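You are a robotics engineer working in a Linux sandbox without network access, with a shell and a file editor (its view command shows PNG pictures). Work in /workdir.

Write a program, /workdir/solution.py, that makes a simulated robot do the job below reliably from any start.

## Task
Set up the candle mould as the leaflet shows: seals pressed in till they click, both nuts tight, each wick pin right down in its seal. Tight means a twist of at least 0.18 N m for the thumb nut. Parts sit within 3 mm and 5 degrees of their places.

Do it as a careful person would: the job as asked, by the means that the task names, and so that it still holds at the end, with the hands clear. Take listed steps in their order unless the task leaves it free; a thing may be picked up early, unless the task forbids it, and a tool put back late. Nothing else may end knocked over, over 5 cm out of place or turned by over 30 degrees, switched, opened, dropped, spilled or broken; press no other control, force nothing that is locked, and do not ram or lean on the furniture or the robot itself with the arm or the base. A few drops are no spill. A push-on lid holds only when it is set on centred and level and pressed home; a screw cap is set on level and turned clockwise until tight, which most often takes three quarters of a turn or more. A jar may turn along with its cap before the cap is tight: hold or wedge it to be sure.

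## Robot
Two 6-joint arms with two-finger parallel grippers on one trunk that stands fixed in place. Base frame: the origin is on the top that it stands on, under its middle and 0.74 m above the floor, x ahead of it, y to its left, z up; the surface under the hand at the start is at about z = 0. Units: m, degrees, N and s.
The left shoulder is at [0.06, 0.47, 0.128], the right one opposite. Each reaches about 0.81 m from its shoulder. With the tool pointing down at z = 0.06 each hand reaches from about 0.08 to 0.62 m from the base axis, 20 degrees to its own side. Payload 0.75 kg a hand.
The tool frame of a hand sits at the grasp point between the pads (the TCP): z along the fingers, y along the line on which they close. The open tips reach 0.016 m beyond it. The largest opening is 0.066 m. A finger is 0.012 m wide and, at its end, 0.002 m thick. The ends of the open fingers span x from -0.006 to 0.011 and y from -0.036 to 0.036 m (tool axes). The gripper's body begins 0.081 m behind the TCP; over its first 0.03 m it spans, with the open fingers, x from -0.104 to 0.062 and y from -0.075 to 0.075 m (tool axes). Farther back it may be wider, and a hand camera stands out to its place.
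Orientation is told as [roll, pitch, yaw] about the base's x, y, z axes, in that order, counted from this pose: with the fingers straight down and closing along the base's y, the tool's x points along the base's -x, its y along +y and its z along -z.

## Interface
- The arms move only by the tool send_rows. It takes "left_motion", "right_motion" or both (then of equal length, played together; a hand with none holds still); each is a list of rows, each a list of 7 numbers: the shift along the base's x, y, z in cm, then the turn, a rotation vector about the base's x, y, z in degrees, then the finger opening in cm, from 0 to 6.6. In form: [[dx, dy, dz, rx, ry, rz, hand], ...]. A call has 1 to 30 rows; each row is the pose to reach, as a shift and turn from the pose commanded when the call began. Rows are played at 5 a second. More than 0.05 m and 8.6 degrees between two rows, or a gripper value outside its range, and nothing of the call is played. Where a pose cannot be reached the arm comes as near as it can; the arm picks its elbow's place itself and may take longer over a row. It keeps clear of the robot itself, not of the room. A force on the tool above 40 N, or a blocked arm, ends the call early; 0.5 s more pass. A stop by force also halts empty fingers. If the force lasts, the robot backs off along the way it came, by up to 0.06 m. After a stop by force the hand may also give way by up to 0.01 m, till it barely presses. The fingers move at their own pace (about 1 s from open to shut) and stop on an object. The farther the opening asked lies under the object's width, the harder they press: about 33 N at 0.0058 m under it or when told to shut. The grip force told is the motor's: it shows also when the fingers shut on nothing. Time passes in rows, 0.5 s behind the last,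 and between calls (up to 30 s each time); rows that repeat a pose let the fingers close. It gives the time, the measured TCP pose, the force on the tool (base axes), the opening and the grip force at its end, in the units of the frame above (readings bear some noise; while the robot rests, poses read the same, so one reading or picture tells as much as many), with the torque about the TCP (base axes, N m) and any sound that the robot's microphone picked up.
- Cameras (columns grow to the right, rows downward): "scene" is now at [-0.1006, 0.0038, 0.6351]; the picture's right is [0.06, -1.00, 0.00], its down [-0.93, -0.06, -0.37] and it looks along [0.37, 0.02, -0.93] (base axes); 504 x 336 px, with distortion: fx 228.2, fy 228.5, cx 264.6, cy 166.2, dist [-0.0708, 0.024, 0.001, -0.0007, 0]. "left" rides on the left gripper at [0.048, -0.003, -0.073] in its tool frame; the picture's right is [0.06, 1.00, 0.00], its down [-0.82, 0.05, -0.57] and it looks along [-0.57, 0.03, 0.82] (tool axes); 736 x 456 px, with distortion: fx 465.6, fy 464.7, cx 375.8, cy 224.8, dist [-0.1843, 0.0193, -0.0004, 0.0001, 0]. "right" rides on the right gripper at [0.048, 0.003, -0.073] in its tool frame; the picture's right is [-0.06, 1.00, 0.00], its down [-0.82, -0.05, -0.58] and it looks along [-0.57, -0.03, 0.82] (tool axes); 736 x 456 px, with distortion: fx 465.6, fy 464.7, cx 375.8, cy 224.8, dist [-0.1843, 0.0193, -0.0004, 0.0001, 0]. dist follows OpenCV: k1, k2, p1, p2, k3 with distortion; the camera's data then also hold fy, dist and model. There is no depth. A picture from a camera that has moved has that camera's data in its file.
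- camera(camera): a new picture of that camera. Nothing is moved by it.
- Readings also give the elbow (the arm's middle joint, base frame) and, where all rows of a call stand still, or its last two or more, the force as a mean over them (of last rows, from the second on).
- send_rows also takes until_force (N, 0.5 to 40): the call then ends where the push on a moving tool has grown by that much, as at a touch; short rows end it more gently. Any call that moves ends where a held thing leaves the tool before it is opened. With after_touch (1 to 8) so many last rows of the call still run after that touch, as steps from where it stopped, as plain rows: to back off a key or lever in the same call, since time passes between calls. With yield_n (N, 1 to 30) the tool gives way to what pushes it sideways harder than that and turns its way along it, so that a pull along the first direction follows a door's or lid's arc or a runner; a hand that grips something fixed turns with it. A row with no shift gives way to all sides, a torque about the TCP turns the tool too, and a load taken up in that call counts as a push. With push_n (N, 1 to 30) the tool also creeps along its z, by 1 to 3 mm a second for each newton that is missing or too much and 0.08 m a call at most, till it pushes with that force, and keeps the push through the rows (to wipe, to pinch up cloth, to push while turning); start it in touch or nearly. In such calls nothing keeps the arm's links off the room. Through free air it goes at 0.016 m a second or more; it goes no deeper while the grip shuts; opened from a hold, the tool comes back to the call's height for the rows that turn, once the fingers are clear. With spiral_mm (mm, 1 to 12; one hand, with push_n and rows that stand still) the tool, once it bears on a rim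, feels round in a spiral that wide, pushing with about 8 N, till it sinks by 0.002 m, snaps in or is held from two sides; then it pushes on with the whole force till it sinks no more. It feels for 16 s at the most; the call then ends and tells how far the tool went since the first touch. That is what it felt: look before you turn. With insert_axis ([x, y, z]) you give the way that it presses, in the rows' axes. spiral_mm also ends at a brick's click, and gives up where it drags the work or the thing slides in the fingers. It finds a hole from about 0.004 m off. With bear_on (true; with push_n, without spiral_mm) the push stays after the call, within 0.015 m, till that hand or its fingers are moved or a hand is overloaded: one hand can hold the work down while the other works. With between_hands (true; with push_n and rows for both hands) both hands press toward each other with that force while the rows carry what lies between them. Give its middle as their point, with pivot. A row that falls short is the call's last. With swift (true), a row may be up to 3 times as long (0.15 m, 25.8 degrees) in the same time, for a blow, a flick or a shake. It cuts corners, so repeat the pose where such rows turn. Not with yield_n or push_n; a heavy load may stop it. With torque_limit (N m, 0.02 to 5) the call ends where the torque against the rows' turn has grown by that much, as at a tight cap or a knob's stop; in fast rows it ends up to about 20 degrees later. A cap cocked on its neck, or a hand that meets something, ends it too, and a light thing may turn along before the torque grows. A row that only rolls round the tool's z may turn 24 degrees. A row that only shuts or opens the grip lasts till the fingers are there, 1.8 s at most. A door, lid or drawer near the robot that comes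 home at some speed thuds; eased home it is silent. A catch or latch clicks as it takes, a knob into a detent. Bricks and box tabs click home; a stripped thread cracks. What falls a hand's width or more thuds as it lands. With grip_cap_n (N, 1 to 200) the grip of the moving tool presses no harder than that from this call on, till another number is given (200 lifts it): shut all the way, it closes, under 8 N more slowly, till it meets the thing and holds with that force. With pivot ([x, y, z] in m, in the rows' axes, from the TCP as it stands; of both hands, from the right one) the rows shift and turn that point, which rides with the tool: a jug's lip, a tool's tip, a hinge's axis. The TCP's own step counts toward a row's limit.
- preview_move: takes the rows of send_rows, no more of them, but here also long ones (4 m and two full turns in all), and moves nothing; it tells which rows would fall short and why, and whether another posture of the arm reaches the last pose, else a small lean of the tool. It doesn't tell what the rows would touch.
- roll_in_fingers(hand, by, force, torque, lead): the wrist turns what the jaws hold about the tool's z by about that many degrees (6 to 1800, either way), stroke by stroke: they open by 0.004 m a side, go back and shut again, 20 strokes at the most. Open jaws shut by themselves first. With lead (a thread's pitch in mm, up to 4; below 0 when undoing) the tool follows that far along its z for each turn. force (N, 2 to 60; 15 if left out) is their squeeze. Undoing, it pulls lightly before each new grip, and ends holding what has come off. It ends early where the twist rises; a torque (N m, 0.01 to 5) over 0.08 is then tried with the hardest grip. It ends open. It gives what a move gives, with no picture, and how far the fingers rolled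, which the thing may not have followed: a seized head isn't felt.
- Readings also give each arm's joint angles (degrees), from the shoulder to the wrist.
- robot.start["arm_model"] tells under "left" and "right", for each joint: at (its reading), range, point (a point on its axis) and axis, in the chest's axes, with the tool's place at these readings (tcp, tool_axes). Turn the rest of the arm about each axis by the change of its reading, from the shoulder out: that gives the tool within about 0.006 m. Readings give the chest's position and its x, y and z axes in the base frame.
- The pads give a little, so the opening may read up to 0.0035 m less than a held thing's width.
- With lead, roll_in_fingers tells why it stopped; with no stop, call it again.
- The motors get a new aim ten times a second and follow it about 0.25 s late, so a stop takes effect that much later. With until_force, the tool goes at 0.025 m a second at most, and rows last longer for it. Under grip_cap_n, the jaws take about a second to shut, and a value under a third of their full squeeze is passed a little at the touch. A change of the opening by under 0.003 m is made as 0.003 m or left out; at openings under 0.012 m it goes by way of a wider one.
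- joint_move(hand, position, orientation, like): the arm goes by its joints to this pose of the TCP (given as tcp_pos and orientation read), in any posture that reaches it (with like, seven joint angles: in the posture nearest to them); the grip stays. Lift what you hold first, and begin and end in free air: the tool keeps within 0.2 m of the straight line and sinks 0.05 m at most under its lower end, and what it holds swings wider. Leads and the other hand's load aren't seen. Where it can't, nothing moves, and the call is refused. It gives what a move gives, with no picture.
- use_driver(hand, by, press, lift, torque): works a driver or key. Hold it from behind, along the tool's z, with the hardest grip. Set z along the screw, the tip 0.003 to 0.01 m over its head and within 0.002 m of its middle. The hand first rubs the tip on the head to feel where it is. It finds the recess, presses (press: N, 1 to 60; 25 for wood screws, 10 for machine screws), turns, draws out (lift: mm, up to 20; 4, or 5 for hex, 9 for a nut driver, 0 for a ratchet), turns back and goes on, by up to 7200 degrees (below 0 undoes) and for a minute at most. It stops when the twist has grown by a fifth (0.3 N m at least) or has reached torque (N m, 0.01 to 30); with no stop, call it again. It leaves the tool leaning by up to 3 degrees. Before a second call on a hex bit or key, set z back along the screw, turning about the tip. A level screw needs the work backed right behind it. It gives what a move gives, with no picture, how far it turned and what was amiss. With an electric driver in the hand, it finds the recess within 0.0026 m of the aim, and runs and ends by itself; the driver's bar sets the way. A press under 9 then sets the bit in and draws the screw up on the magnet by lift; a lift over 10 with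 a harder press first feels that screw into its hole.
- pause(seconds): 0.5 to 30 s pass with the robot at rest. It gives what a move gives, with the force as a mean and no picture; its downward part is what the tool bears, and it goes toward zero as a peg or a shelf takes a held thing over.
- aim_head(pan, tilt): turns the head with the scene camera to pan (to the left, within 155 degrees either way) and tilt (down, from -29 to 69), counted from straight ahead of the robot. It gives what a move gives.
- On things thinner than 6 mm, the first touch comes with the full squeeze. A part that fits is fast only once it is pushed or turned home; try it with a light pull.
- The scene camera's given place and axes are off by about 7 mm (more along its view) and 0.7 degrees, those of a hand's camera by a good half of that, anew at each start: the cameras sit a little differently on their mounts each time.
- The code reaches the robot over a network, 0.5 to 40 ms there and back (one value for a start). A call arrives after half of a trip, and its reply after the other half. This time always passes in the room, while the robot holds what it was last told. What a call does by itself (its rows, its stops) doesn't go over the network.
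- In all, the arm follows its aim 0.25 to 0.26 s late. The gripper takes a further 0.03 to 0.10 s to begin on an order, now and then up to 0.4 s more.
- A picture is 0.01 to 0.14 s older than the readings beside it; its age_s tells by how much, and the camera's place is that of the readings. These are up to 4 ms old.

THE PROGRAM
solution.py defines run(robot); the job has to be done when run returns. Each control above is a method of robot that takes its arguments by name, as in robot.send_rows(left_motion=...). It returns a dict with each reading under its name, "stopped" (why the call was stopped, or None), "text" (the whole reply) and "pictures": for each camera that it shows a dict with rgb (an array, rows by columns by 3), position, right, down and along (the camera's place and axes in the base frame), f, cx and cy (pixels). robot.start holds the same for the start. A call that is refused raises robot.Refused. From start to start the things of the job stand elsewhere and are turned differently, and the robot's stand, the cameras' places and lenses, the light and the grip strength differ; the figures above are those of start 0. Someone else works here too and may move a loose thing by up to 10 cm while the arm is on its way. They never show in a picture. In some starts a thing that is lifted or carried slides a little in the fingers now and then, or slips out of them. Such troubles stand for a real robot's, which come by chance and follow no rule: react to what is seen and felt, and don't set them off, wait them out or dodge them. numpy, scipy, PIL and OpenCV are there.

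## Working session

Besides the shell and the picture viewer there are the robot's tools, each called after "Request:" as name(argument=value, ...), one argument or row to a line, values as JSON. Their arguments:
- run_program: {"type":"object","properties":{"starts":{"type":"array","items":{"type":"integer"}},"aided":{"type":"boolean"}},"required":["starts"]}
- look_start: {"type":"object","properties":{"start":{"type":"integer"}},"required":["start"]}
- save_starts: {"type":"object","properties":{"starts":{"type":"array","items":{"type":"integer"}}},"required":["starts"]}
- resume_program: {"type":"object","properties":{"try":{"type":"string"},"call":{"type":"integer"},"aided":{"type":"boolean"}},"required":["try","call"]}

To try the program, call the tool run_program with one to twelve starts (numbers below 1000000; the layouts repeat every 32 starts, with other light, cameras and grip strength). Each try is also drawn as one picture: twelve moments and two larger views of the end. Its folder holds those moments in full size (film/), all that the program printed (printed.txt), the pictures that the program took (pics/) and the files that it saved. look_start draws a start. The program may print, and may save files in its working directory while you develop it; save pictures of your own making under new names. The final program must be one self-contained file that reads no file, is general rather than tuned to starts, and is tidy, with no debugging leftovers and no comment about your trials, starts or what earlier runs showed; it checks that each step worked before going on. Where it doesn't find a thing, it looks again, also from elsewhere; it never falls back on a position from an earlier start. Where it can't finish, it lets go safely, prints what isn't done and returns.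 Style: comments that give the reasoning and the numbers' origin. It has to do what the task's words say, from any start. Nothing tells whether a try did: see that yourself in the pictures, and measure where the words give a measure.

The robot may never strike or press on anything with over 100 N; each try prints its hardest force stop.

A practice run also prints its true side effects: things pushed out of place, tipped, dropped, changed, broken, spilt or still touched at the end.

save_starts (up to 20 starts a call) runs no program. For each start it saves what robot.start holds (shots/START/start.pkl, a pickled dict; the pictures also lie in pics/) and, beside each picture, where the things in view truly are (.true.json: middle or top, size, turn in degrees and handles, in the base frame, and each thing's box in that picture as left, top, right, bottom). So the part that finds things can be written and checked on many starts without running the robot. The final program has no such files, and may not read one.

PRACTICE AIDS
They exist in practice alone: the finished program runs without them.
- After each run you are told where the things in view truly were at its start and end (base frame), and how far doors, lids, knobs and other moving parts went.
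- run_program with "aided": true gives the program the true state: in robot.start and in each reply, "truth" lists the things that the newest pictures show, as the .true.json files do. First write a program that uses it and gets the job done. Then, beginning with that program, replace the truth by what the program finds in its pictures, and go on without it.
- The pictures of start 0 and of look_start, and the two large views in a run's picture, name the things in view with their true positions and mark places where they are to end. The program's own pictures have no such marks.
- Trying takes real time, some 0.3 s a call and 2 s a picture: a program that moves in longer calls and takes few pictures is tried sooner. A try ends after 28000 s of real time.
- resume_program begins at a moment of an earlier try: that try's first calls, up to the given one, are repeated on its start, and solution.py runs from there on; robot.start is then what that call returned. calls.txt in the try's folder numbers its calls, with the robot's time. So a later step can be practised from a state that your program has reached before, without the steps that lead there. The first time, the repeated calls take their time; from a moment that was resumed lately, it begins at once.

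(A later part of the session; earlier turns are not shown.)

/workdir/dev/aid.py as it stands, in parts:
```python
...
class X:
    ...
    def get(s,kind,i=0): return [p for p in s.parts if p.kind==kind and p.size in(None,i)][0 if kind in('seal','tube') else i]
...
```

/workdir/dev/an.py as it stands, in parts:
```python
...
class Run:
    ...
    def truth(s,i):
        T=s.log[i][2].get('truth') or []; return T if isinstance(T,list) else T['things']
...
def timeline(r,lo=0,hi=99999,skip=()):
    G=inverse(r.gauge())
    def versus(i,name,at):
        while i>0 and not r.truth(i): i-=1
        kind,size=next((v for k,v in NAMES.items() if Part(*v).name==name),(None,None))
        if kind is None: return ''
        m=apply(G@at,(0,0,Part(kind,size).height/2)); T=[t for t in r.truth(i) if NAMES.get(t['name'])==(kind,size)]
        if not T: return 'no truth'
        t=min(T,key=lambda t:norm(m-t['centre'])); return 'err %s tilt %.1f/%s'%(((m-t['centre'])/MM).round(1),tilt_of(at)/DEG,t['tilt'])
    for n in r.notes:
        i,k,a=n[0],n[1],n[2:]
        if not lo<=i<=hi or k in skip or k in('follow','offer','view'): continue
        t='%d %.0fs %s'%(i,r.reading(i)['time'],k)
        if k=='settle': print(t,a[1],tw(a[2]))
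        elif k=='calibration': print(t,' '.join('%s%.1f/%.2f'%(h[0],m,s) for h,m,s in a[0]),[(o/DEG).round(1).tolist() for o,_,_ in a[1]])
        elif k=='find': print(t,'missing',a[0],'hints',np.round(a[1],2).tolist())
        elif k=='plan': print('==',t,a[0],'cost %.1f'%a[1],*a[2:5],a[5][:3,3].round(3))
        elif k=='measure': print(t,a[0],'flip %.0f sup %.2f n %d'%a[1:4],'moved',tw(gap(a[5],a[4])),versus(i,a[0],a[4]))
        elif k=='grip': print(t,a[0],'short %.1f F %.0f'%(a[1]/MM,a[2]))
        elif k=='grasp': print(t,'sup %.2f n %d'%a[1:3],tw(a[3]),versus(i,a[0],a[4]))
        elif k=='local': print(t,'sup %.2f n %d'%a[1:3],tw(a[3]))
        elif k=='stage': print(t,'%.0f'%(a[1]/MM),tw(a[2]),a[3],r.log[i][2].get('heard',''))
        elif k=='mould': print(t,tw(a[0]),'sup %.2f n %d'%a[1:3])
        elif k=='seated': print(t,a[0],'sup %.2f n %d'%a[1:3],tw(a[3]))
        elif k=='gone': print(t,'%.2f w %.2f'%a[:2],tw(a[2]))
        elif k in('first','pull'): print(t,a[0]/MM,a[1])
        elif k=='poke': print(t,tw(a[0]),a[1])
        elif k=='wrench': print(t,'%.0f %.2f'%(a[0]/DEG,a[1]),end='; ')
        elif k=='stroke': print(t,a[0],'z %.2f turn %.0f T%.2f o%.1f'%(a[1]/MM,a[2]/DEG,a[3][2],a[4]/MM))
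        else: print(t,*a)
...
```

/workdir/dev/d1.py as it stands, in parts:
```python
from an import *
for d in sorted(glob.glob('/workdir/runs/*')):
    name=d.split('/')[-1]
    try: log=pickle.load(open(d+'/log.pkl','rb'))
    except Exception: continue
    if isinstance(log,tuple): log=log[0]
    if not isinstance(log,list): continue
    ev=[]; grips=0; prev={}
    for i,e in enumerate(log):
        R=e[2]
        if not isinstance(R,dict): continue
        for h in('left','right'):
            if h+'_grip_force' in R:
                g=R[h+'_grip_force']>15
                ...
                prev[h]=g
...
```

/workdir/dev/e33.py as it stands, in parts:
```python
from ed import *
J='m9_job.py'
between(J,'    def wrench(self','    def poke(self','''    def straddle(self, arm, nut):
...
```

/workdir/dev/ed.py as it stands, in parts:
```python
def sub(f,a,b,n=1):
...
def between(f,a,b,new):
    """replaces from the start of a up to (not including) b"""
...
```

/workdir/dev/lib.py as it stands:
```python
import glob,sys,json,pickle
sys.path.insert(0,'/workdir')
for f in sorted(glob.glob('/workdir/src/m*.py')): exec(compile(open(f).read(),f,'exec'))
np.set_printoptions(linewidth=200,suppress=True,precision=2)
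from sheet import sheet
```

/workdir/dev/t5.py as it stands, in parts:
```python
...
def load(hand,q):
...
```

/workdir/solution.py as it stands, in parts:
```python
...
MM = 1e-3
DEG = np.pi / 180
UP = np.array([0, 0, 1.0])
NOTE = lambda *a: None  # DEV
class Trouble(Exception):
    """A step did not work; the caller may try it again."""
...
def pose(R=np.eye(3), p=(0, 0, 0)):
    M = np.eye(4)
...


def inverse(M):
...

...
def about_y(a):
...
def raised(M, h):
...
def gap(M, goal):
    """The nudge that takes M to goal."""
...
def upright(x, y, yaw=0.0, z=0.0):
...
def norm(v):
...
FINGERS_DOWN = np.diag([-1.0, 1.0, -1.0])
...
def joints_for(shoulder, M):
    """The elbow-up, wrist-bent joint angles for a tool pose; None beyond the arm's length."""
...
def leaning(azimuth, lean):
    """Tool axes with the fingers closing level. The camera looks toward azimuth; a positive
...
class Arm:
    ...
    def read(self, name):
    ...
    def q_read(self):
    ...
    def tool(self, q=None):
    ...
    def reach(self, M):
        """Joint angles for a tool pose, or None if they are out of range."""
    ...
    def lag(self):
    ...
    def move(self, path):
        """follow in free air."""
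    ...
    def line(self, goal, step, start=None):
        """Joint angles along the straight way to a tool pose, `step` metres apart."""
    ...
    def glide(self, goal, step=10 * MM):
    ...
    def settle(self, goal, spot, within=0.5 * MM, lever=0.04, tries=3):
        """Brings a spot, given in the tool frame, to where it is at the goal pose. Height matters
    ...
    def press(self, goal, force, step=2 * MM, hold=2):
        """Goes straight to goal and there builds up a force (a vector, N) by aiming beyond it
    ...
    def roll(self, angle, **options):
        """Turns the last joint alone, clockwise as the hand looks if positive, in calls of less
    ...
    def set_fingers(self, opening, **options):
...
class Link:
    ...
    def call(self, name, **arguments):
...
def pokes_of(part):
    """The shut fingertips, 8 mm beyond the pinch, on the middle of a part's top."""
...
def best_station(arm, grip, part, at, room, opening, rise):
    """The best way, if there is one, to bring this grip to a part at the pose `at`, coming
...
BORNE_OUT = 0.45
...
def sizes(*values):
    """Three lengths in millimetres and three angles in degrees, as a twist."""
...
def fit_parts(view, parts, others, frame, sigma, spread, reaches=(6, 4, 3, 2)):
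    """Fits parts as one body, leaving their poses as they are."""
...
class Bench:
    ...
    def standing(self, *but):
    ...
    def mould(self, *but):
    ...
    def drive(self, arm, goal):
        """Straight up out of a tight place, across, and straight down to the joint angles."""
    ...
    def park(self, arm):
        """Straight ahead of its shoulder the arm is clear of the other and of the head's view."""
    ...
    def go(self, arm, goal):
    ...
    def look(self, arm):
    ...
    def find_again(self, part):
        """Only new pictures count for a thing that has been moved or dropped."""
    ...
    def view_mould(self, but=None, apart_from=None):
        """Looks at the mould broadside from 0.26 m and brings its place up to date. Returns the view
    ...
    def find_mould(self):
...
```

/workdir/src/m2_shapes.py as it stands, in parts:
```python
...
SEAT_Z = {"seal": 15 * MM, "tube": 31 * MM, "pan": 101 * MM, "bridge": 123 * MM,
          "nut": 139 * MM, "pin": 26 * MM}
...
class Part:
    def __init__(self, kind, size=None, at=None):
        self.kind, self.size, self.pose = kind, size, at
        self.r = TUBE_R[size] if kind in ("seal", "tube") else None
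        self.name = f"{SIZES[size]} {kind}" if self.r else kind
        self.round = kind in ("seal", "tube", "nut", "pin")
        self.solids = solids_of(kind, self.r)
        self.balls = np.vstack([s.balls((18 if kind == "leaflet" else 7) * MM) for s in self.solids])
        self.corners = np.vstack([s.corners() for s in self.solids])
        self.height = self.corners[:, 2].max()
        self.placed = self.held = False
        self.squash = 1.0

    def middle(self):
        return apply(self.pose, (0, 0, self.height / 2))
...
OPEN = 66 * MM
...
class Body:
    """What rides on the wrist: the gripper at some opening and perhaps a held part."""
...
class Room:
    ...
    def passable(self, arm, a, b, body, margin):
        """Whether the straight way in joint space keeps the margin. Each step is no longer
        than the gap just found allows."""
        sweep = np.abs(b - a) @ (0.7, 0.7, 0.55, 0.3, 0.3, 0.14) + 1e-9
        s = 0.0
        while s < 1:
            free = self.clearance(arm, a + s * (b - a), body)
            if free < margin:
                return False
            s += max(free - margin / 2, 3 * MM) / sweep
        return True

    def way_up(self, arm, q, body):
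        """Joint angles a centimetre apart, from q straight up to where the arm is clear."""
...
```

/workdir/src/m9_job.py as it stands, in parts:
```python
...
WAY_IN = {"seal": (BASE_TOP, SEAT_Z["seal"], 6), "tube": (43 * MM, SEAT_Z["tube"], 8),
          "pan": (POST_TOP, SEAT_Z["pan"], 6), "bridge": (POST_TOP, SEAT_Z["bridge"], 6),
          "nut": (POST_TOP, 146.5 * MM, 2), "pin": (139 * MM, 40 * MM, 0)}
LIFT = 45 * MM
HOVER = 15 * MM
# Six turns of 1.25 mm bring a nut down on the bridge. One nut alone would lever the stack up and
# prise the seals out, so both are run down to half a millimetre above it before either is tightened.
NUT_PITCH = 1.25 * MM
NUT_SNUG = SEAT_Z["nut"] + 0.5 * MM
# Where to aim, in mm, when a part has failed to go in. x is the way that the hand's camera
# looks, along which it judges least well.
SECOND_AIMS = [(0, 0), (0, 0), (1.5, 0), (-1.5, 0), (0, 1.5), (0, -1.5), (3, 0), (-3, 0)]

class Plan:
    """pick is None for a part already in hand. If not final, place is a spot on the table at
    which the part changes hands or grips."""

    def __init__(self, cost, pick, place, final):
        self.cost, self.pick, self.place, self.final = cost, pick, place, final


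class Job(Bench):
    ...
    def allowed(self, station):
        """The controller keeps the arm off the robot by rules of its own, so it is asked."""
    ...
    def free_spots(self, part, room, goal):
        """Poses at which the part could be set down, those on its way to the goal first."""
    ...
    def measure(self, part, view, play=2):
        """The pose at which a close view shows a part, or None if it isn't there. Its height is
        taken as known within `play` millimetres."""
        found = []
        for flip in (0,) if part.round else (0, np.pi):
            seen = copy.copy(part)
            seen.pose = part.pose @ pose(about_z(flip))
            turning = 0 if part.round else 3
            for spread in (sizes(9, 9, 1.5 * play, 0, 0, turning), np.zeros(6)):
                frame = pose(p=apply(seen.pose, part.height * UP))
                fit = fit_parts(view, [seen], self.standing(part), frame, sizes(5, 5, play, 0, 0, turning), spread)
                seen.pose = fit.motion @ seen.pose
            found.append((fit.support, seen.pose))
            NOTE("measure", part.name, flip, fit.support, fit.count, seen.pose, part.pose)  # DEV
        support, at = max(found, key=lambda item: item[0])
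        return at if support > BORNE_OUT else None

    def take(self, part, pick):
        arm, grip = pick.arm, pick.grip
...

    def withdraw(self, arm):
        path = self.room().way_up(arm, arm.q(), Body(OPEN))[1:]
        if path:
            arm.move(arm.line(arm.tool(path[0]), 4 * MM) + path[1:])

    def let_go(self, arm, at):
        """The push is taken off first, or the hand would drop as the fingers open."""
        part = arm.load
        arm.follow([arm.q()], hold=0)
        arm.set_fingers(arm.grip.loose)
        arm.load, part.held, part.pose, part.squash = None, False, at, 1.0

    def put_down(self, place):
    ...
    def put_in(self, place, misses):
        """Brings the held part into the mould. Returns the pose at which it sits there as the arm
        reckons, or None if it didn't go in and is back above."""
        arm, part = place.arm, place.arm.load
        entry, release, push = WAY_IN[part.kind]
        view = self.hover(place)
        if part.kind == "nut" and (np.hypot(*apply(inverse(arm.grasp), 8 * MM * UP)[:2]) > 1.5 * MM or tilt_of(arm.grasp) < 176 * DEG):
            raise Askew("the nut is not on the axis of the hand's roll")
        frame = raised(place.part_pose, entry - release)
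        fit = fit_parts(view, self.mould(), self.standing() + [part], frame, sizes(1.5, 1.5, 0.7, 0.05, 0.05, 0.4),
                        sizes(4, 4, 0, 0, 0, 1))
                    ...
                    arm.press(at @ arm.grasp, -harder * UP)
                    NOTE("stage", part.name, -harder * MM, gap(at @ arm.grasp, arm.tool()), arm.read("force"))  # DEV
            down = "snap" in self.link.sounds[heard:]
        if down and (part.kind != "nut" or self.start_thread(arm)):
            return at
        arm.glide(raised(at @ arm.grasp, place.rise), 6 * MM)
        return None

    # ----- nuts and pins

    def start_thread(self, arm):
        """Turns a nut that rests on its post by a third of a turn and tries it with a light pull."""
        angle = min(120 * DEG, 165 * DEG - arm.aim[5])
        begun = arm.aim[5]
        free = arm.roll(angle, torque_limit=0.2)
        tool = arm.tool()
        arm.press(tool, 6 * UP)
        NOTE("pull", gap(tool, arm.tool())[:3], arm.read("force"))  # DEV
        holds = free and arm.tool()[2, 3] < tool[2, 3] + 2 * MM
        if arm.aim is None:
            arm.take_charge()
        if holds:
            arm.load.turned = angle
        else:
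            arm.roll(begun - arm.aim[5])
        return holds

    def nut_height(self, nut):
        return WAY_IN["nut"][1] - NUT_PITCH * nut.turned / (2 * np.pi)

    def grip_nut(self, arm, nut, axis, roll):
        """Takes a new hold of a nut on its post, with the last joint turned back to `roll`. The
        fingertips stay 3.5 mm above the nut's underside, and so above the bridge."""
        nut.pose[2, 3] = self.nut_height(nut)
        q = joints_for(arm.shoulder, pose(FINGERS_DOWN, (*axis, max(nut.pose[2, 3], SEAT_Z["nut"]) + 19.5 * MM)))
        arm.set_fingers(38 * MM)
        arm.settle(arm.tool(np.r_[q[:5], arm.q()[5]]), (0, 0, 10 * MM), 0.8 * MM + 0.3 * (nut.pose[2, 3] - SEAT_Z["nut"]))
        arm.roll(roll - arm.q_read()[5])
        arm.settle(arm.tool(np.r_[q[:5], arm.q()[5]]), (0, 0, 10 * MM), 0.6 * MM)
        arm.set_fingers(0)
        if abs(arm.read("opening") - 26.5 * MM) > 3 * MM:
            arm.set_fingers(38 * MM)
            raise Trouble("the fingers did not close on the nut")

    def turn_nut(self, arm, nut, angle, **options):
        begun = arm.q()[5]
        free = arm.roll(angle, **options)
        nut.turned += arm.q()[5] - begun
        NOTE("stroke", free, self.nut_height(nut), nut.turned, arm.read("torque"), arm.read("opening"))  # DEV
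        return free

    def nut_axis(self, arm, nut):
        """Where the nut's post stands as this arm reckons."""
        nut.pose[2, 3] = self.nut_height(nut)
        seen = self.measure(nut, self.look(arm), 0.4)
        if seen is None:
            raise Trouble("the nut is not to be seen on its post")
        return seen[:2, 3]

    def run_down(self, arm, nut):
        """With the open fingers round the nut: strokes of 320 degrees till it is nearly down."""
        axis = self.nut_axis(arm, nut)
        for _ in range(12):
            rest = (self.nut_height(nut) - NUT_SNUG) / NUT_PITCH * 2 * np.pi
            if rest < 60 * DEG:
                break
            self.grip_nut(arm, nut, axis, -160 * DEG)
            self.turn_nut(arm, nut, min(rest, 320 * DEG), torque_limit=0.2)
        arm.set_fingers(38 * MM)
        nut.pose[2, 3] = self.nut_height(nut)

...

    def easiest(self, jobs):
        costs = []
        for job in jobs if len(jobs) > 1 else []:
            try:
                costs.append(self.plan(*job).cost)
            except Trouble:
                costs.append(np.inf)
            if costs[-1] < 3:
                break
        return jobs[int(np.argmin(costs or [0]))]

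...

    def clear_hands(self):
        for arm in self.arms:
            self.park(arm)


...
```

```bash
cd /workdir/dev && cat > t1.py <<'E'
from an import *
r=Run('030_start12')
for i in list(range(157,168))+list(range(194,205))+list(range(229,256)):
    name,k,R=r.log[i]
    if 'time' not in R: print(i,name); continue
    print(i,name,'%.1f'%R['time'],R.get('heard',''),R.get('stopped'),[ (np.round(np.array(t['centre'])*1000,1).tolist(),t['tilt'],np.round(np.array(t['foot_top_z'])*1000,1).tolist()) for t in r.truth(i) if 'wick pin' in t['name'] and t['centre'][0]<.35])
print(r.truth(238))
E
python3 t1.py | cut -c1-3000; tail -30 ../runs/030_start12/printed.txt; ls ../runs/030_start12 ../runs/030_start12/film
```

```text
157 send_rows 1008.8  None [([305.0, -80.0, 132.0], 1, [65.0, 198.0])]
158 send_rows 1012.5  None [([305.0, -80.0, 107.0], 0, [40.0, 173.0])]
159 send_rows 1013.3  None [([305.0, -80.0, 106.0], 1, [40.0, 173.0])]
160 send_rows 1015.2  None [([305.0, -80.0, 92.0], 0, [26.0, 159.0])]
161 send_rows 1016.6  None [([305.0, -80.0, 92.0], 0, [26.0, 159.0])]
162 send_rows 1021.3  None [([305.0, -80.0, 92.0], 0, [26.0, 159.0])]
163 preview_move
164 send_rows 1024.7  None [([305.0, -80.0, 92.0], 0, [26.0, 159.0])]
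165 send_rows 1026.5  None [([305.0, -80.0, 92.0], 0, [26.0, 159.0])]
166 send_rows 1030.0  None [([305.0, -80.0, 92.0], 0, [26.0, 159.0])]
167 send_rows 1031.3  None [([305.0, -80.0, 92.0], 0, [26.0, 159.0])]
194 send_rows 1079.8  None [([305.0, -22.0, 106.0], 0, [39.0, 172.0]), ([305.0, -80.0, 92.0], 0, [26.0, 159.0])]
195 send_rows 1080.6  None [([305.0, -22.0, 106.0], 0, [39.0, 172.0]), ([305.0, -80.0, 92.0], 0, [26.0, 159.0])]
196 send_rows 1081.7  None [([305.0, -22.0, 92.0], 0, [26.0, 159.0]), ([305.0, -80.0, 92.0], 0, [26.0, 159.0])]
197 send_rows 1083.2  None [([305.0, -22.0, 92.0], 0, [26.0, 159.0]), ([305.0, -80.0, 92.0], 0, [26.0, 159.0])]
198 preview_move
199 send_rows 1088.1  None [([305.0, -22.0, 92.0], 0, [26.0, 159.0]), ([305.0, -80.0, 92.0], 0, [26.0, 159.0])]
200 send_rows 1089.8  None [([305.0, -22.0, 92.0], 0, [26.0, 159.0]), ([305.0, -80.0, 92.0], 0, [26.0, 159.0])]
201 send_rows 1091.5  None [([305.0, -22.0, 92.0], 0, [26.0, 159.0]), ([305.0, -80.0, 92.0], 0, [26.0, 159.0])]
202 send_rows 1093.3  None [([305.0, -22.0, 92.0], 0, [26.0, 159.0]), ([305.0, -80.0, 92.0], 0, [26.0, 159.0])]
203 send_rows 1096.6  None [([305.0, -23.0, 92.0], 0, [26.0, 159.0]), ([305.0, -80.0, 92.0], 0, [26.0, 159.0])]
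204 send_rows 1097.9  None [([305.0, -22.0, 92.0], 0, [26.0, 159.0]), ([305.0, -80.0, 92.0], 0, [26.0, 159.0])]
229 send_rows 1144.4  None [([305.0, 27.0, 131.0], 1, [64.0, 197.0]), ([305.0, -22.0, 92.0], 0, [26.0, 159.0]), ([305.0, -80.0, 92.0], 0, [26.0, 159.0])]
230 send_rows 1148.2  None [([306.0, 26.0, 107.0], 1, [40.0, 174.0]), ([305.0, -22.0, 92.0], 0, [26.0, 159.0]), ([305.0, -80.0, 92.0], 0, [26.0, 159.0])]
231 send_rows 1148.9  None [([306.0, 26.0, 107.0], 1, [40.0, 173.0]), ([305.0, -22.0, 92.0], 0, [26.0, 159.0]), ([305.0, -80.0, 92.0], 0, [26.0, 159.0])]
232 send_rows 1150.5  None [([306.0, 26.0, 93.0], 0, [26.0, 159.0]), ([305.0, -22.0, 92.0], 0, [26.0, 159.0]), ([305.0, -80.0, 92.0], 0, [26.0, 159.0])]
233 preview_move
234 send_rows 1155.3  None [([306.0, 25.0, 93.0], 2, [27.0, 160.0]), ([305.0, -22.0, 92.0], 0, [26.0, 159.0]), ([305.0, -80.0, 92.0], 0, [26.0, 159.0])]
235 send_rows 1157.8  None [([306.0, 25.0, 93.0], 2, [27.0, 160.0]), ([305.0, -22.0, 92.0], 0, [26.0, 159.0]), ([305.0, -80.0, 92.0], 0, [26.0, 159.0])]
236 send_rows 1159.5  None [([306.0, 25.0, 93.0], 2, [27.0, 160.0]), ([305.0, -22.0, 92.0], 0, [26.0, 159.0]), ([305.0, -80.0, 92.0], 0, [26.0, 159.0])]
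237 send_rows 1161.2  None [([306.0, 25.0, 93.0], 2, [27.0, 160.0]), ([305.0, -22.0, 92.0], 0, [26.0, 159.0]), ([305.0, -80.0, 92.0], 0, [26.0, 159.0])]
238 send_rows 1164.6  None [([306.0, 25.0, 96.0], 2, [29.0, 163.0]), ([305.0, -22.0, 93.0], 0, [26.0, 159.0]), ([305.0, -80.0, 93.0], 0, [26.0, 159.0])]
239 send_rows 1165.7 pop None [([306.0, 25.0, 97.0], 3, [31.0, 164.0]), ([305.0, -22.0, 92.0], 0, [26.0, 159.0]), ([305.0, -80.0, 92.0], 0, [26.0, 159.0])]
240 send_rows 1169.3  None [([306.0, 25.0, 97.0], 3, [30.0, 164.0]), ([305.0, -22.0, 92.0], 0, [26.0, 159.0]), ([305.0, -80.0, 92.0], 0, [26.0, 159.0])]
241 send_rows 1172.5  None [([306.0, 25.0, 97.0], 3, [30.0, 164.0]), ([305.0, -22.0, 92.0], 0, [26.0, 159.0]), ([305.0, -80.0, 92.0], 0, [26.0, 159.0])]
242 camera
243 preview_move
244 preview_move
245 send_rows 1176.6  None [([306.0, 25.0, 97.0], 3, [30.0, 164.0]), ([305.0, -22.0, 92.0], 0, [26.0, 159.0]), ([305.0, -80.0, 92.0], 0, [26.0, 159.0])]
246 camera
247 send_rows 1177.6  None [([306.0, 25.0, 97.0], 3, [30.0, 164.0]), ([305.0, -22.0, 92.0], 0, [26.0, 159.0]), ([305.0, -80.0, 92.0], 0, [26.0, 159.0])]
248 send_rows 1179.9  None [([306.0, 25.0, 97.0], 3, [30.0, 164.0]), ([305.0, -22.0, 92.0], 0, [26.0, 159.0]), ([305.0, -80.0, 92.0], 0, [26.0, 159.0])]
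249 send_rows 1181.7  None [([306.0, 25.0, 97.0], 3, [30.0, 164.0]), ([305.0, -22.0, 92.0], 0, [26.0, 159.0]), ([305.0, -80.0, 92.0], 0, [26.0, 159.0])]
250 send_rows 1183.4  None [([307.0, 25.0, 99.0], 3, [32.0, 166.0]), ([305.0, -22.0, 92.0], 0, [26.0, 159.0]), ([305.0, -80.0, 92.0], 0, [26.0, 159.0])]
251 send_rows 1185.7  stopped in row 9 (right hand): the held thing left the tool; the commanded pose is now the measured one [([307.0, 25.0, 100.0], 3, [33.0, 166.0]), ([305.0, -22.0, 92.0], 0, [26.0, 159.0]), ([305.0, -80.0, 92.0], 0, [26.0, 159.0])]
252 pause 1187.8  None [([307.0, 25.0, 100.0], 3, [33.0, 166.0]), ([305.0, -22.0, 92.0], 0, [26.0, 159.0]), ([305.0, -80.0, 92.0], 0, [26.0, 159.0])]
253 send_rows 1191.5  None [([307.0, 25.0, 100.0], 3, [33.0, 166.0]), ([305.0, -22.0, 92.0], 0, [26.0, 159.0]), ([305.0, -80.0, 92.0], 0, [26.0, 159.0])]
254 joint_move 1192.3  None [([307.0, 25.0, 100.0], 3, [33.0, 166.0]), ([305.0, -22.0, 92.0], 0, [26.0, 159.0]), ([305.0, -80.0, 92.0], 0, [26.0, 159.0])]
255 camera
[{'name': 'small mould tube', 'centre': [0.305, 0.026, 0.069], 'size': [0.032, 0.032, 0.075], 'yaw': 80.0, 'tilt': 0, 'foot_top_z': [0.031, 0.106]}, {'name': 'medium mould tube', 'centre': [0.305, -0.023, 0.069], 'size': [0.04, 0.04, 0.075], 'yaw': -115.0, 'tilt': 0, 'foot_top_z': [0.031, 0.106]}, {'name': 'large mould tube', 'centre': [0.305, -0.08, 0.069], 'size': [0.048, 0.048, 0.075], 'yaw': -55.0, 'tilt': 0, 'foot_top_z': [0.031, 0.106]}, {'name': 'pouring pan', 'centre': [0.305, -0.03, 0.112], 'size': [0.222, 0.058, 0.022], 'yaw': -90.0, 'tilt': 0, 'foot_top_z': [0.101, 0.123]}, {'name': 'wick bridge', 'centre': [0.305, -0.03, 0.131], 'size': [0.222, 0.018, 0.016], 'yaw': -90.0, 'tilt': 0, 'foot_top_z': [0.123, 0.139]}, {'name': 'wick pin', 'centre': [0.306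, 0.025, 0.096], 'size': [0.014, 0.014, 0.133], 'yaw': -59.0, 'tilt': 2, 'foot_top_z': [0.029, 0.163]}, {'name': 'wick pin', 'centre': [0.305, -0.022, 0.093], 'size': [0.014, 0.014, 0.133], 'yaw': 109.0, 'tilt': 0, 'foot_top_z': [0.026, 0.159]}, {'name': 'wick pin', 'centre': [0.305, -0.08, 0.093], 'size': [0.014, 0.014, 0.133], 'yaw': 129.0, 'tilt': 0, 'foot_top_z': [0.026, 0.159]}, {'name': 'small seal', 'centre': [0.305, 0.026, 0.029], 'size': [0.034, 0.034, 0.027], 'yaw': -4.0, 'tilt': 0, 'foot_top_z': [0.015, 0.042]}, {'name': 'medium seal', 'centre': [0.305, -0.023, 0.029], 'size': [0.042, 0.042, 0.027], 'yaw': 73.0, 'tilt': 0, 'foot_top_z': [0.015, 0.042]}, {'name': 'large seal', 'centre': [0.305, -0.08, 0.029], 'size': [0.05, 0.05, 0.027], 'yaw': -140.0, 'tilt': 0, 'foot_top_z': [0.015, 0.042]}, {'name': 'thumb nut', 'centre': [0.305, -0.128, 0.147], 'size': [0.028, 0.028, 0.016], 'yaw': -49.0, 'tilt': 0, 'foot_top_z': [0.139, 0.155]}, {'name': 'thumb nut', 'centre': [0.305, 0.068, 0.147], 'size': [0.028, 0.028, 0.016], 'yaw': -55.0, 'tilt': 0, 'foot_top_z': [0.139, 0.155]}, {'name': 'mould base', 'centre': [0.305, -0.03, 0.076], 'size': [0.23, 0.08, 0.152], 'yaw': -90.0, 'tilt': 0, 'foot_top_z': [0.0, 0.152]}, {'name': 'grooved post', 'centre': [0.255, -0.561, 0.055], 'size': [0.016, 0.016, 0.1], 'yaw': 90.0, 'tilt': 0, 'foot_top_z': [0.005, 0.105]}, {'name': 'mould leaflet', 'centre': [0.597, 0.044, 0.133], 'size': [0.42, 0.193, 0.265], 'yaw': -86.0, 'tilt': 0, 'foot_top_z': [0.0, 0.265]}]
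    ~~~~~~~~~^^^^^^^^^^^^^^^^^^^^^^^
  File "solution.py", line 623, in move
    raise Trouble(f"the {self.hand} arm was stopped")
<run_path>.Trouble: the right arm was stopped

During handling of the above exception, another exception occurred:

Traceback (most recent call last):
  File "solution.py", line 2225, in run
    try: main(rec)
         ~~~~^^^^^
  File "solution.py", line 2256, in main
    job.step('pin')
    ~~~~~~~~^^^^^^^
  File "solution.py", line 2174, in step
    self.install(*self.easiest(jobs))
    ~~~~~~~~~~~~^^^^^^^^^^^^^^^^^^^^^
  File "solution.py", line 2148, in install
    self.recover()
    ~~~~~~~~~~~~^^
  File "solution.py", line 2116, in recover
    self.find_again(part)
    ~~~~~~~~~~~~~~~^^^^^^
  File "solution.py", line 1617, in find_again
    self.find([part], [view for view in views if view], self.area | near)
    ~~~~~~~~~^^^^^^^^^^^^^^^^^^^^^^^^^^^^^^^^^^^^^^^^^^^^^^^^^^^^^^^^^^^^
  File "solution.py", line 1603, in find
    raise Lost(f"not found: {', '.join(missing)}")
<run_path>.Lost: not found: pin
real 1390 cpu 34 calls 289
../runs/030_start12:
calls.txt
film
film.png
log.pkl
pics
printed.txt
solution.py
trace.txt

../runs/030_start12/film:
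00_524s.png
01_583s.png
02_615s.png
03_689s.png
04_767s.png
05_808s.png
06_896s.png
07_944s.png
08_1048s.png
09_1165s.png
10_1192s.png
11_1271s.png
```

```bash
cd /workdir/dev && cat > t2.py <<'E'
from an import *
import os
for d in sorted(glob.glob('/workdir/runs/0[12]*')+glob.glob('/workdir/runs/03*')):
    try: log,notes=pickle.load(open(d+'/log.pkl','rb'))
    except Exception as e: continue
    s=[(i,R['heard']) for i,(n,k,R) in enumerate(log) if R.get('heard')]
    if any('pop' in h for _,h in s): print(os.path.basename(d),s)
E
python3 t2.py | cut -c1-900; head -30 ../runs/030_start12/printed.txt
```

```text
027_start12 [(74, 'snap'), (102, 'snap'), (127, 'snap'), (473, 'pop'), (514, 'pop'), (515, 'snap'), (536, 'snap'), (537, 'pop'), (550, 'snap'), (551, 'pop'), (561, 'pop'), (562, 'snap')]
027_start7 [(65, 'snap'), (86, 'snap'), (109, 'snap'), (321, 'pop'), (322, 'snap')]
028_start12 [(13, 'snap'), (14, 'pop')]
029_start12 [(190, 'pop'), (235, 'pop'), (236, 'snap')]
030_start12 [(239, 'pop')]
  [239] heard pop
pin: the pin does not sit right
  [251] stopped in row 9 (right hand): the held thing left the tool; the commanded pose is now the measured one
pin: the right arm was stopped
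Traceback (most recent call last):
  File "solution.py", line 2129, in install
    self.take(part, plan.pick)
    ~~~~~~~~~^^^^^^^^^^^^^^^^^
  File "solution.py", line 1813, in take
    arm.glide(raised(tool, LIFT), 6 * MM)
    ~~~~~~~~~^^^^^^^^^^^^^^^^^^^^^^^^^^^^
  File "solution.py", line 652, in glide
    self.move(self.line(goal, step))
    ~~~~~~~~~^^^^^^^^^^^^^^^^^^^^^^^
  File "solution.py", line 623, in move
    raise Trouble(f"the {self.hand} arm was stopped")
<run_path>.Trouble: the right arm was stopped

During handling of the above exception, another exception occurred:

Traceback (most recent call last):
  File "solution.py", line 2225, in run
    try: main(rec)
         ~~~~^^^^^
  File "solution.py", line 2256, in main
    job.step('pin')
    ~~~~~~~~^^^^^^^
  File "solution.py", line 2174, in step
    self.install(*self.easiest(jobs))
    ~~~~~~~~~~~~^^^^^^^^^^^^^^^^^^^^^
```

View /workdir/runs/030_start12/film/09_1165s.png

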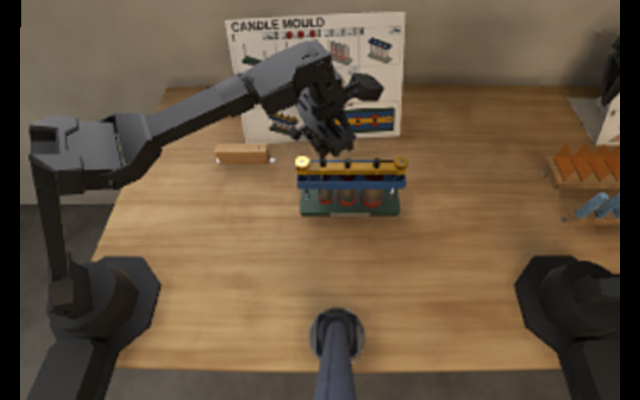

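```bash
cd /workdir && cp -r src src_old6 && cat dev/ed.py && cat build.py && python3 dev/d1.py 2>&1 | tail -30
```

```text
def sub(f,a,b,n=1):
    f='/workdir/src/'+f if '/' not in f else f
    s=open(f).read(); assert s.count(a)>=1,(f,a); open(f,'w').write(s.replace(a,b) if n==0 else s.replace(a,b,n))
def between(f,a,b,new):
    """replaces from the start of a up to (not including) b"""
    f='/workdir/src/'+f if '/' not in f else f
    s=open(f).read(); i=s.index(a); j=len(s) if b is None else s.index(b,i+1); open(f,'w').write(s[:i]+new+s[j:])
import sys,glob,re
src='\n\n'.join(open(f).read() for f in sorted(glob.glob('/workdir/src/m*.py')))
if sys.argv[1]=='final':
    src='\n'.join(l for l in src.split('\n') if not l.endswith('# DEV'))
else:
    src='import os\nos.environ["OPENBLAS_NUM_THREADS"]="1"\n'+src+'\nmain=globals().get("run")\n'+open('/workdir/dev/devtail.py').read()+''.join(open('/workdir/dev/'+f).read() for f in sys.argv[2:])
open('/workdir/solution.py','w').write(src); compile(src,'solution.py','exec'); print(len(src.split('\n')),'lines')
019_start3 20 grips 1 F 23.0 []
020_start0 44 grips 0 F None []
020_start1 42 grips 0 F None []
020_start12 42 grips 0 F None []
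020_start14 44 grips 0 F None []
020_start20 42 grips 0 F None []
020_start25 42 grips 0 F None []
020_start30 42 grips 0 F None []
020_start4 42 grips 0 F None []
020_start7 42 grips 0 F None []
020_start8 42 grips 0 F None []
021_start12 221 grips 4 F 31.8 []
021_start3 1047 grips 10 F 25.6 [(351, '', 'thud')]
022_start3 46 grips 0 F None []
023_start3 148 grips 0 F None []
024_start3 163 grips 0 F None []
025_start1 79 grips 1 F 33.7 []
025_start12 85 grips 1 F 32.8 []
025_start3 101 grips 1 F 32.8 []
025_start4 88 grips 0 F None []
025_start7 83 grips 0 F None []
026_start12 315 grips 0 F None []
026_start3 362 grips 0 F None []
027_start1 361 grips 11 F 24.4 [(331, '', 'thud')]
027_start12 705 grips 30 F 33.0 []
027_start4 287 grips 7 F 32.8 [(238, 'stopped in row 5 (right hand): the held thing left the tool;', None)]
027_start7 428 grips 19 F 33.4 [(379, 'stopped in row 6 (right hand): the held thing left the tool;', None)]
028_start12 17 grips 1 F 32.3 [(15, 'it has come off its thread and is still held', None), (16, 'the jaws are shut, and hold nothing', None)]
029_start12 288 grips 19 F 32.9 [(287, 'stopped in row 6 (left hand): the arm was blocked (hand on s', None)]
030_start12 289 grips 11 F 33.4 [(251, 'stopped in row 9 (right hand): the held thing left the tool;', None)]
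```

```bash
cd /workdir && cat > dev/e1.py <<'E'
from ed import *
J='m9_job.py'
between(J,'# Six turns of 1.25 mm','# Where to aim','''# Six turns of 1.25 mm bring a nut down on the bridge. One nut alone would lever the stack up and
# prise the seals out, so the two are tightened by turns, through these twists in N m. The last is
# the 0.18 asked for and 0.1 for the wrist's friction, with some to spare; the pads slip at 0.45.
NUT_PITCH = 1.25 * MM
NUT_TWISTS = (0.12, 0.18, 0.24, 0.3)
''')
between(J,'    def withdraw(self, arm):','    def let_go','''    def withdraw(self, arm):
        """Straight up till the fingers are free to open or shut."""
        path = max((self.room().way_up(arm, arm.q(), Body(opening)) for opening in (0, OPEN)), key=len)[1:]
        if path:
            arm.move(arm.line(arm.tool(path[0]), 4 * MM) + path[1:])

''')
between(J,'    # ----- nuts and pins','    def start_thread','''    # ----- the nuts

''')
between(J,'    def nut_height(self, nut):','    def easiest','''    def grip_nut(self, arm, nut, axis, roll):
        """Takes a new hold of a nut on its post, with the last joint turned back to `roll`. The
        fingertips stay 3.5 mm above the nut's underside, and so above the bridge."""
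        q = joints_for(arm.shoulder, pose(FINGERS_DOWN, (*axis, nut.pose[2, 3] + 19.5 * MM)))
        self.leave_nut(arm)
        # While the nut is still high, so is the hand above the bridge, and its height matters less.
        arm.settle(arm.tool(np.r_[q[:5], arm.q()[5]]), (0, 0, 10 * MM), 0.8 * MM + 0.3 * (nut.pose[2, 3] - SEAT_Z["nut"]))
        arm.roll(roll - arm.q_read()[5])
        arm.settle(arm.tool(np.r_[q[:5], arm.q()[5]]), (0, 0, 10 * MM), 0.6 * MM)
        arm.set_fingers(0)
        if abs(arm.read("opening") - 26.5 * MM) > 3 * MM:
            raise Trouble("the fingers did not close on the nut")

    def leave_nut(self, arm):
        """Any twist is taken off the wrist before the fingers open."""
        if arm.opening == 0:
            if abs(arm.read("torque")[2]) > NUT_TWISTS[0]:
                arm.roll(-arm.lag()[5])
            arm.set_fingers(38 * MM)

    def straddle(self, arm, nut):
        """Brings a hand's fingers round a nut, its bulky side turned from the other post. Returns
        the nut's axis as this arm reckons it, and the range of roll that keeps that side away."""
        outward = nut.pose[:2, 3] - self.base.pose[:2, 3]
        q = joints_for(arm.shoulder, pose(leaning(np.arctan2(outward[1], outward[0]), 0), nut.pose[:3, 3] + 45 * MM * UP))
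        rolls = np.clip(q[5] + np.array([-100, 100]) * DEG, -160 * DEG, 160 * DEG)
        arm.opening = 44 * MM
        self.drive(arm, np.r_[q[:5], np.clip(q[5], *rolls)])
        seen = self.measure(nut, self.look(arm), 0.4)
        if seen is None:
            raise Trouble("a nut is not to be seen on its post")
        arm.glide(pose(arm.tool()[:3, :3], (*seen[:2, 3], nut.pose[2, 3] + 23 * MM)), 5 * MM)
        self.grip_nut(arm, nut, seen[:2, 3], rolls[0])
        return seen[:2, 3], rolls

    def turn_nut(self, arm, nut, axis, rolls, step):
        """Long strokes till the nut is half a millimetre above the bridge, then the short step."""
        if arm.q()[5] > rolls[1] - 5 * DEG:
            self.grip_nut(arm, nut, axis, rolls[0])
        begun = arm.q()[5]
        free_run = (nut_height(nut) - SEAT_Z["nut"] - 0.5 * MM) / NUT_PITCH * 2 * np.pi
        stroke = min(free_run, rolls[1] - begun)
        if stroke > 10 * DEG:
            arm.roll(stroke, torque_limit=0.2)
        else:
            arm.roll(step)
        nut.turned += arm.q()[5] - begun
        nut.pose[2, 3] = max(nut_height(nut), SEAT_Z["nut"])
        NOTE("stroke", arm.hand, nut_height(nut), nut.turned, arm.read("torque"), arm.read("opening"))  # DEV
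        if nut_height(nut) < SEAT_Z["nut"] - 2 * MM:
            raise Trouble("a nut does not get tight")
        # Only near the bridge does a twist mean that the nut bears on it.
        return arm.read("torque")[2] * (stroke <= 10 * DEG)

    def tighten_nuts(self):
        """Each hand takes a nut. Both are brought to each twist before either goes on to the next."""
        nuts = sorted((p for p in self.kit if p.kind == "nut"), key=lambda p: -p.pose[1, 3])
        for _ in range(3):
            try:
                holds = [(arm, nut, *self.straddle(arm, nut)) for arm, nut in zip(self.arms, nuts)]
                for twist_asked in NUT_TWISTS:
                    step, slack = (6 if twist_asked == NUT_TWISTS[0] else 2) * DEG, holds
                    while slack:
                        slack = [hold for hold in slack if self.turn_nut(*hold, step) < twist_asked]
                    NOTE("level", twist_asked)  # DEV
                return
            except Trouble as trouble:
                print(f"nuts: {trouble}")
                NOTE("trouble", str(trouble))  # DEV
            finally:
                for arm in self.arms:
                    self.leave_nut(arm)
                for arm in self.arms:
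                    self.withdraw(arm)
            self.check_mould()
        raise Trouble("the nuts could not be tightened")

    # ----- checking

    def check_mould(self):
        if self.view_mould()[1] is None:
            self.find_mould()

    def excess_height(self, part):
        """How much higher than its pose in the mould the part is seen, or None if it isn't seen
        there from either of two places."""
        view = None
        for _ in range(2):
            view, displaced = self.view_mould(part, view)
            if displaced is None:
                self.find_mould()
                continue
            seen = copy.copy(part)
            seen.pose = displaced @ part.pose
            fit = fit_parts(view, [seen], self.standing(part), pose(p=seen.middle()), sizes(0.8, 0.8, 6, 0.3, 0.3, 0.3),
                            sizes(1.5, 1.5, 12, 0, 0, 0))
            NOTE("seated", part.name, fit.support, fit.count, fit.x)  # DEV
            if fit.support > BORNE_OUT:
                return fit.x[2]
        return None

    def poke(self, part, excess):
        """Pushes a part that stands high in the mould down with the shut fingertips, 3 mm at a time
        so as not to bear hard on it if it sticks."""
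        room = self.room(part)
        options = [best_station(arm, poke, part, part.pose, room, 0, 25 * MM) for arm in self.arms for poke in pokes_of(part)]
        options = sorted(filter(None, options), key=lambda s: s.cost + s.grip.cost + norm(s.arm.tool()[:3, 3] - s.tool[:3, 3]) * 4)
        station = next((s for s in options[:6] if self.allowed(s)), None)
        if station is None:
            raise Trouble(f"no finger gets at the {part.name}")
        arm, above = station.arm, raised(station.tool, excess + 14 * MM)
        arm.opening = 0
        self.go(arm, arm.reach(above) if arm.reach(above) is not None else arm.reach(raised(station.tool, 25 * MM)))
        arm.settle(raised(station.tool, excess + 5 * MM), (0, 0, 16 * MM), 0.7 * MM)
        for height in [*np.arange(excess - 2 * MM, MM, -3 * MM), 0]:
            arm.press(raised(station.tool, height), -2 * UP, 1.5 * MM)
            NOTE("poke", gap(station.tool, arm.tool()), arm.read("force"))  # DEV
            if arm.tool()[2, 3] > station.tool[2, 3] + height + 2.5 * MM:
                break
        arm.glide(above)

    def check_seat(self, part):
        """A pin mostly drops into the hole in its seal, but may stay on the funnel above it and
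        then gets a push. Whatever still does not sit right counts as loose again."""
        excess = self.excess_height(part)
        for _ in range(2):
            if part.kind == "pin" and excess is not None and excess > 1.8 * MM:
                self.poke(part, excess)
                excess = self.excess_height(part)
        if excess is not None and abs(excess) < 2.5 * MM:
            return
        part.placed = False
        if excess is None:
            self.find_again(part)
        else:
            part.pose = raised(part.pose, excess)
        raise Trouble(f"the {part.name} does not sit right")

    # ----- the leaflet's steps

    def recover(self):
        """After a stop: looks for a part that has left the fingers."""
        for arm in self.arms:
            if arm.load:
                self.link.call("pause", seconds=1.5)
                if arm.read("opening") < arm.grip.width * 0.6:
                    part, arm.load = arm.load, None
                    part.held, part.squash = False, 1.0
                    part.pose = arm.tool() @ inverse(arm.grasp)
                    self.find_again(part)

    def leave_in_mould(self, arm, part, x):
        seat = self.base.pose @ upright(x, 0, 0, nut_height(part) if part.kind == "nut" else SEAT_Z[part.kind])
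        self.let_go(arm, seat)
        part.placed = True
        # It may not have gone all the way down.
        part.pose = raised(seat, 8 * MM * (part.kind == "pin"))
        try:
            self.withdraw(arm)
        finally:
            part.pose = seat

    def install(self, part, x):
        misses, aside = 0, False
        for _ in range(10):
            plan = None
            try:
                if part.pose is None:
                    self.find_again(part)
                if not part.placed:
                    plan = self.plan(part, x, aside and part.held)
                    NOTE("plan", part.name, plan.cost, plan.final, plan.place.arm.hand, plan.place.grip.lean, plan.place.part_pose)  # DEV
                    aside = False
                    if plan.pick:
                        self.take(part, plan.pick)
                    if not plan.final:
                        self.put_down(plan.place)
                        continue
                    if not self.put_in(plan.place, misses):
                        misses += 1
                        aside = misses % 4 == 0 and part.kind != "pin"
                        if misses % 2 == 0:
                            self.check_mould()
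                        continue
                    self.leave_in_mould(plan.place.arm, part, x)
                # A nut has been tried by pulling on it.
                return part.kind == "nut" or self.check_seat(part)
            except Lost:
                raise
            except Trouble as trouble:
                print(f"{part.name}: {trouble}")
                NOTE("trouble", str(trouble))  # DEV
                if plan and not isinstance(trouble, (Moved, Askew)):
                    self.shunned[part, plan.place.arm, plan.place.grip.lean] += 3
                aside = isinstance(trouble, Askew)
                self.recover()
        raise Trouble(f"the {part.name} could not be put in")

''')
sub(J,'''        """Brings the held part into the mould. Returns the pose at which it sits there as the arm
        reckons, or None if it didn't go in and is back above."""''','''        """Brings the held part into the mould. Returns False if it didn't go in and is back above."""''')
sub(J,'''            return at
        arm.glide(raised(at @ arm.grasp, place.rise), 6 * MM)
        return None''','''            return True
        arm.glide(raised(at @ arm.grasp, place.rise), 6 * MM)
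        return False''')
sub(J,'''class Plan:
''','''def nut_height(nut):
    return WAY_IN["nut"][1] - NUT_PITCH * nut.turned / (2 * np.pi)


class Plan:
''')
between(J,'    def clear_hands(self):',None,'''    def set_aside(self, arm):
        """Lays what a hand still holds on the table. A pin can't stand, and is laid flat."""
        part, room = arm.load, self.room()
        for spot in itertools.islice(self.free_spots(part, room, arm.tool()), 200):
            at = spot @ pose(about_y(90 * DEG), (-0.06, 0, 11 * MM)) if part.kind == "pin" else spot
            place = best_station(arm, arm.grip, part, at, room, arm.grip.loose, LIFT)
            if place and self.allowed(place):
                return self.put_down(place)

    def clear_hands(self):
        for arm in self.arms:
            try:
                if arm.load:
                    self.set_aside(arm)
                self.park(arm)
            except Trouble as trouble:
                print(f"The {arm.hand} hand is not clear: {trouble}.")


def run(robot):
    job = Job(robot)
    steps = ["survey", "seal", "tube", "pan", "bridge", "nut", "tightening", "pin"]
    try:
        while steps:
            {"survey": job.survey, "tightening": job.tighten_nuts}.get(steps[0], lambda: job.step(steps[0]))()
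            steps.pop(0)
        print("The mould is set up.")
    except Trouble as trouble:
        print(f"Stopped: {trouble}. Steps not done: {', '.join(steps)}.")
    job.clear_hands()
''')
sub('m2_shapes.py','''        self.squash = 1.0

    def middle''','''        # How much of its width a seal keeps in the grip, and how far a nut has been screwed on.
        self.squash, self.turned = 1.0, 0.0

    def middle''')
E
cd dev && python3 e1.py && cd .. && python3 build.py dev && grep -n "NUT_SNUG\|run_down\|self.nut_height\|leave_nuts" solution.py; sed -i "s/elif k=='stroke': print(t,a\[0\],/elif k=='stroke': print(t,a[0],/" dev/an.py
```

```text
2257 lines
```

```bash
cd /workdir/dev && cat > t3.py <<'E'
from an import *
r=Run('030_start12')
for i in list(range(10,30))+list(range(100,128)):
    name,k,R=r.log[i]
    if 'time' not in R: continue
    h=[h for h in('left','right') if h+'_motion' in k or k.get('hand')==h]; 
    if not h: continue
    h=h[0]
    Z=(Rotation.from_euler('xyz',R[h+'_orientation'],degrees=True).as_matrix()@FINGERS_DOWN)[:,2]
    print(i,h,R[h+'_torque'],'%.3f'%(-Z@R[h+'_torque']),Z.round(3),R[h+'_joint angles'][-1],R[h+'_opening'])
E
python3 t3.py
```

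```text
10 left [-0.27, -0.2, 0.0] -0.005 [-0.01 -0.02 -1.  ] 159.6 0.038
11 left [-0.3, -0.26, 0.03] 0.022 [-0.01 -0.02 -1.  ] 159.6 0.038
12 left [-0.26, -0.25, -0.01] -0.015 [-0.01 -0.01 -1.  ] 159.4 0.038
13 left [-0.31, 0.12, 0.01] 0.009 [-0.01 -0.02 -1.  ] 159.3 0.0268
14 right [-0.26, 0.2, 0.04] 0.019 [-0.03  0.07 -1.  ] 143.3 0.044
16 right [-0.31, 0.2, 0.03] 0.008 [-0.02  0.07 -1.  ] 143.0 0.044
17 right [0.3, -0.19, -0.03] -0.008 [-0.03  0.07 -1.  ] 143.0 0.038
18 right [-0.04, -0.07, -0.03] -0.026 [-0.03  0.07 -1.  ] 45.1 0.038
19 right [-0.29, 0.19, 0.05] 0.029 [-0.03  0.07 -1.  ] 44.8 0.038
20 right [0.06, -0.02, -0.02] -0.017 [-0.02  0.07 -1.  ] 44.8 0.0264
21 left [0.45, 0.27, 0.01] 0.018 [-0.01 -0.02 -1.  ] 153.3 0.0268
22 right [0.16, 0.07, 0.08] 0.079 [-0.02  0.07 -1.  ] 50.4 0.0264
23 left [0.38, 0.27, 0.06] 0.067 [-0.01 -0.02 -1.  ] 147.4 0.0268
24 right [0.06, 0.25, 0.05] 0.034 [-0.02  0.07 -1.  ] 56.3 0.0264
25 left [0.4, 0.28, 0.04] 0.048 [-0.01 -0.02 -1.  ] 141.6 0.0268
26 right [0.1, 0.22, 0.08] 0.067 [-0.03  0.07 -1.  ] 62.5 0.0264
27 left [0.49, 0.27, 0.06] 0.069 [-0.01 -0.02 -1.  ] 135.5 0.0268
28 right [0.34, -0.15, 0.05] 0.069 [-0.02  0.07 -1.  ] 68.4 0.0264
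29 left [0.43, 0.25, 0.03] 0.038 [-0.01 -0.02 -1.  ] 129.6 0.0268
100 left [0.01, 0.18, 0.15] 0.152 [ 0.   -0.01 -1.  ] 100.6 0.0264
101 right [-0.03, 0.15, 0.23] 0.218 [-0.03  0.07 -1.  ] 107.7 0.0264
102 left [0.05, 0.17, 0.2] 0.202 [ 0.   -0.01 -1.  ] 98.7 0.0264
103 right [-0.1, 0.19, 0.22] 0.203 [-0.03  0.07 -1.  ] 109.6 0.0264
104 left [-0.28, -0.02, 0.23] 0.230 [ 0.   -0.01 -1.  ] 96.8 0.0264
105 right [0.14, 0.01, 0.21] 0.212 [-0.03  0.07 -1.  ] 111.6 0.0264
106 left [-0.01, 0.16, 0.23] 0.232 [ 0.   -0.01 -1.  ] 95.0 0.0264
107 right [-0.09, 0.2, 0.23] 0.213 [-0.03  0.07 -1.  ] 113.5 0.0264
108 left [0.03, 0.17, 0.21] 0.211 [ 0.   -0.01 -1.  ] 93.2 0.0264
109 right [0.16, 0.02, 0.21] 0.212 [-0.03  0.07 -1.  ] 115.3 0.0264
110 left [-0.01, 0.16, 0.24] 0.242 [ 0.   -0.01 -1.  ] 91.0 0.0264
111 right [0.2, 0.04, 0.27] 0.272 [-0.03  0.07 -1.  ] 117.5 0.0264
112 left [0.07, 0.18, 0.25] 0.251 [ 0.01 -0.01 -1.  ] 89.3 0.0264
113 left [0.05, 0.18, 0.27] 0.271 [ 0.01 -0.01 -1.  ] 87.4 0.0264
114 right [0.29, -0.07, 0.22] 0.232 [-0.03  0.07 -1.  ] 119.2 0.0264
115 left [0.12, 0.21, 0.26] 0.261 [ 0.01 -0.01 -1.  ] 85.3 0.0264
116 right [0.01, 0.16, 0.31] 0.298 [-0.02  0.07 -1.  ] 121.1 0.0264
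117 left [-0.14, 0.04, 0.26] 0.262 [ 0.01 -0.01 -1.  ] 83.4 0.0264
118 left [-0.23, -0.01, 0.32] 0.322 [ 0.01 -0.01 -1.  ] 81.5 0.0264
119 left [-0.38, -0.3, -0.04] -0.038 [ 0.01 -0.01 -1.  ] 81.4 0.0264
120 left [-0.27, -0.24, -0.06] -0.058 [ 0.01 -0.   -1.  ] 81.4 0.0384
121 right [0.19, -0.25, 0.02] 0.042 [-0.03  0.07 -1.  ] 122.0 0.0264
122 right [0.23, -0.31, -0.03] -0.002 [-0.03  0.07 -1.  ] 122.0 0.0384
123 left [-0.26, -0.23, 0.03] 0.031 [ 0.01 -0.   -1.  ] 81.4 0.0384
124 right [0.32, -0.15, 0.02] 0.039 [-0.03  0.07 -1.  ] 122.0 0.0384
125 right [0.02, -0.34, -0.03] -0.009 [ 0.04  0.06 -1.  ] -2.0 0.0384
```

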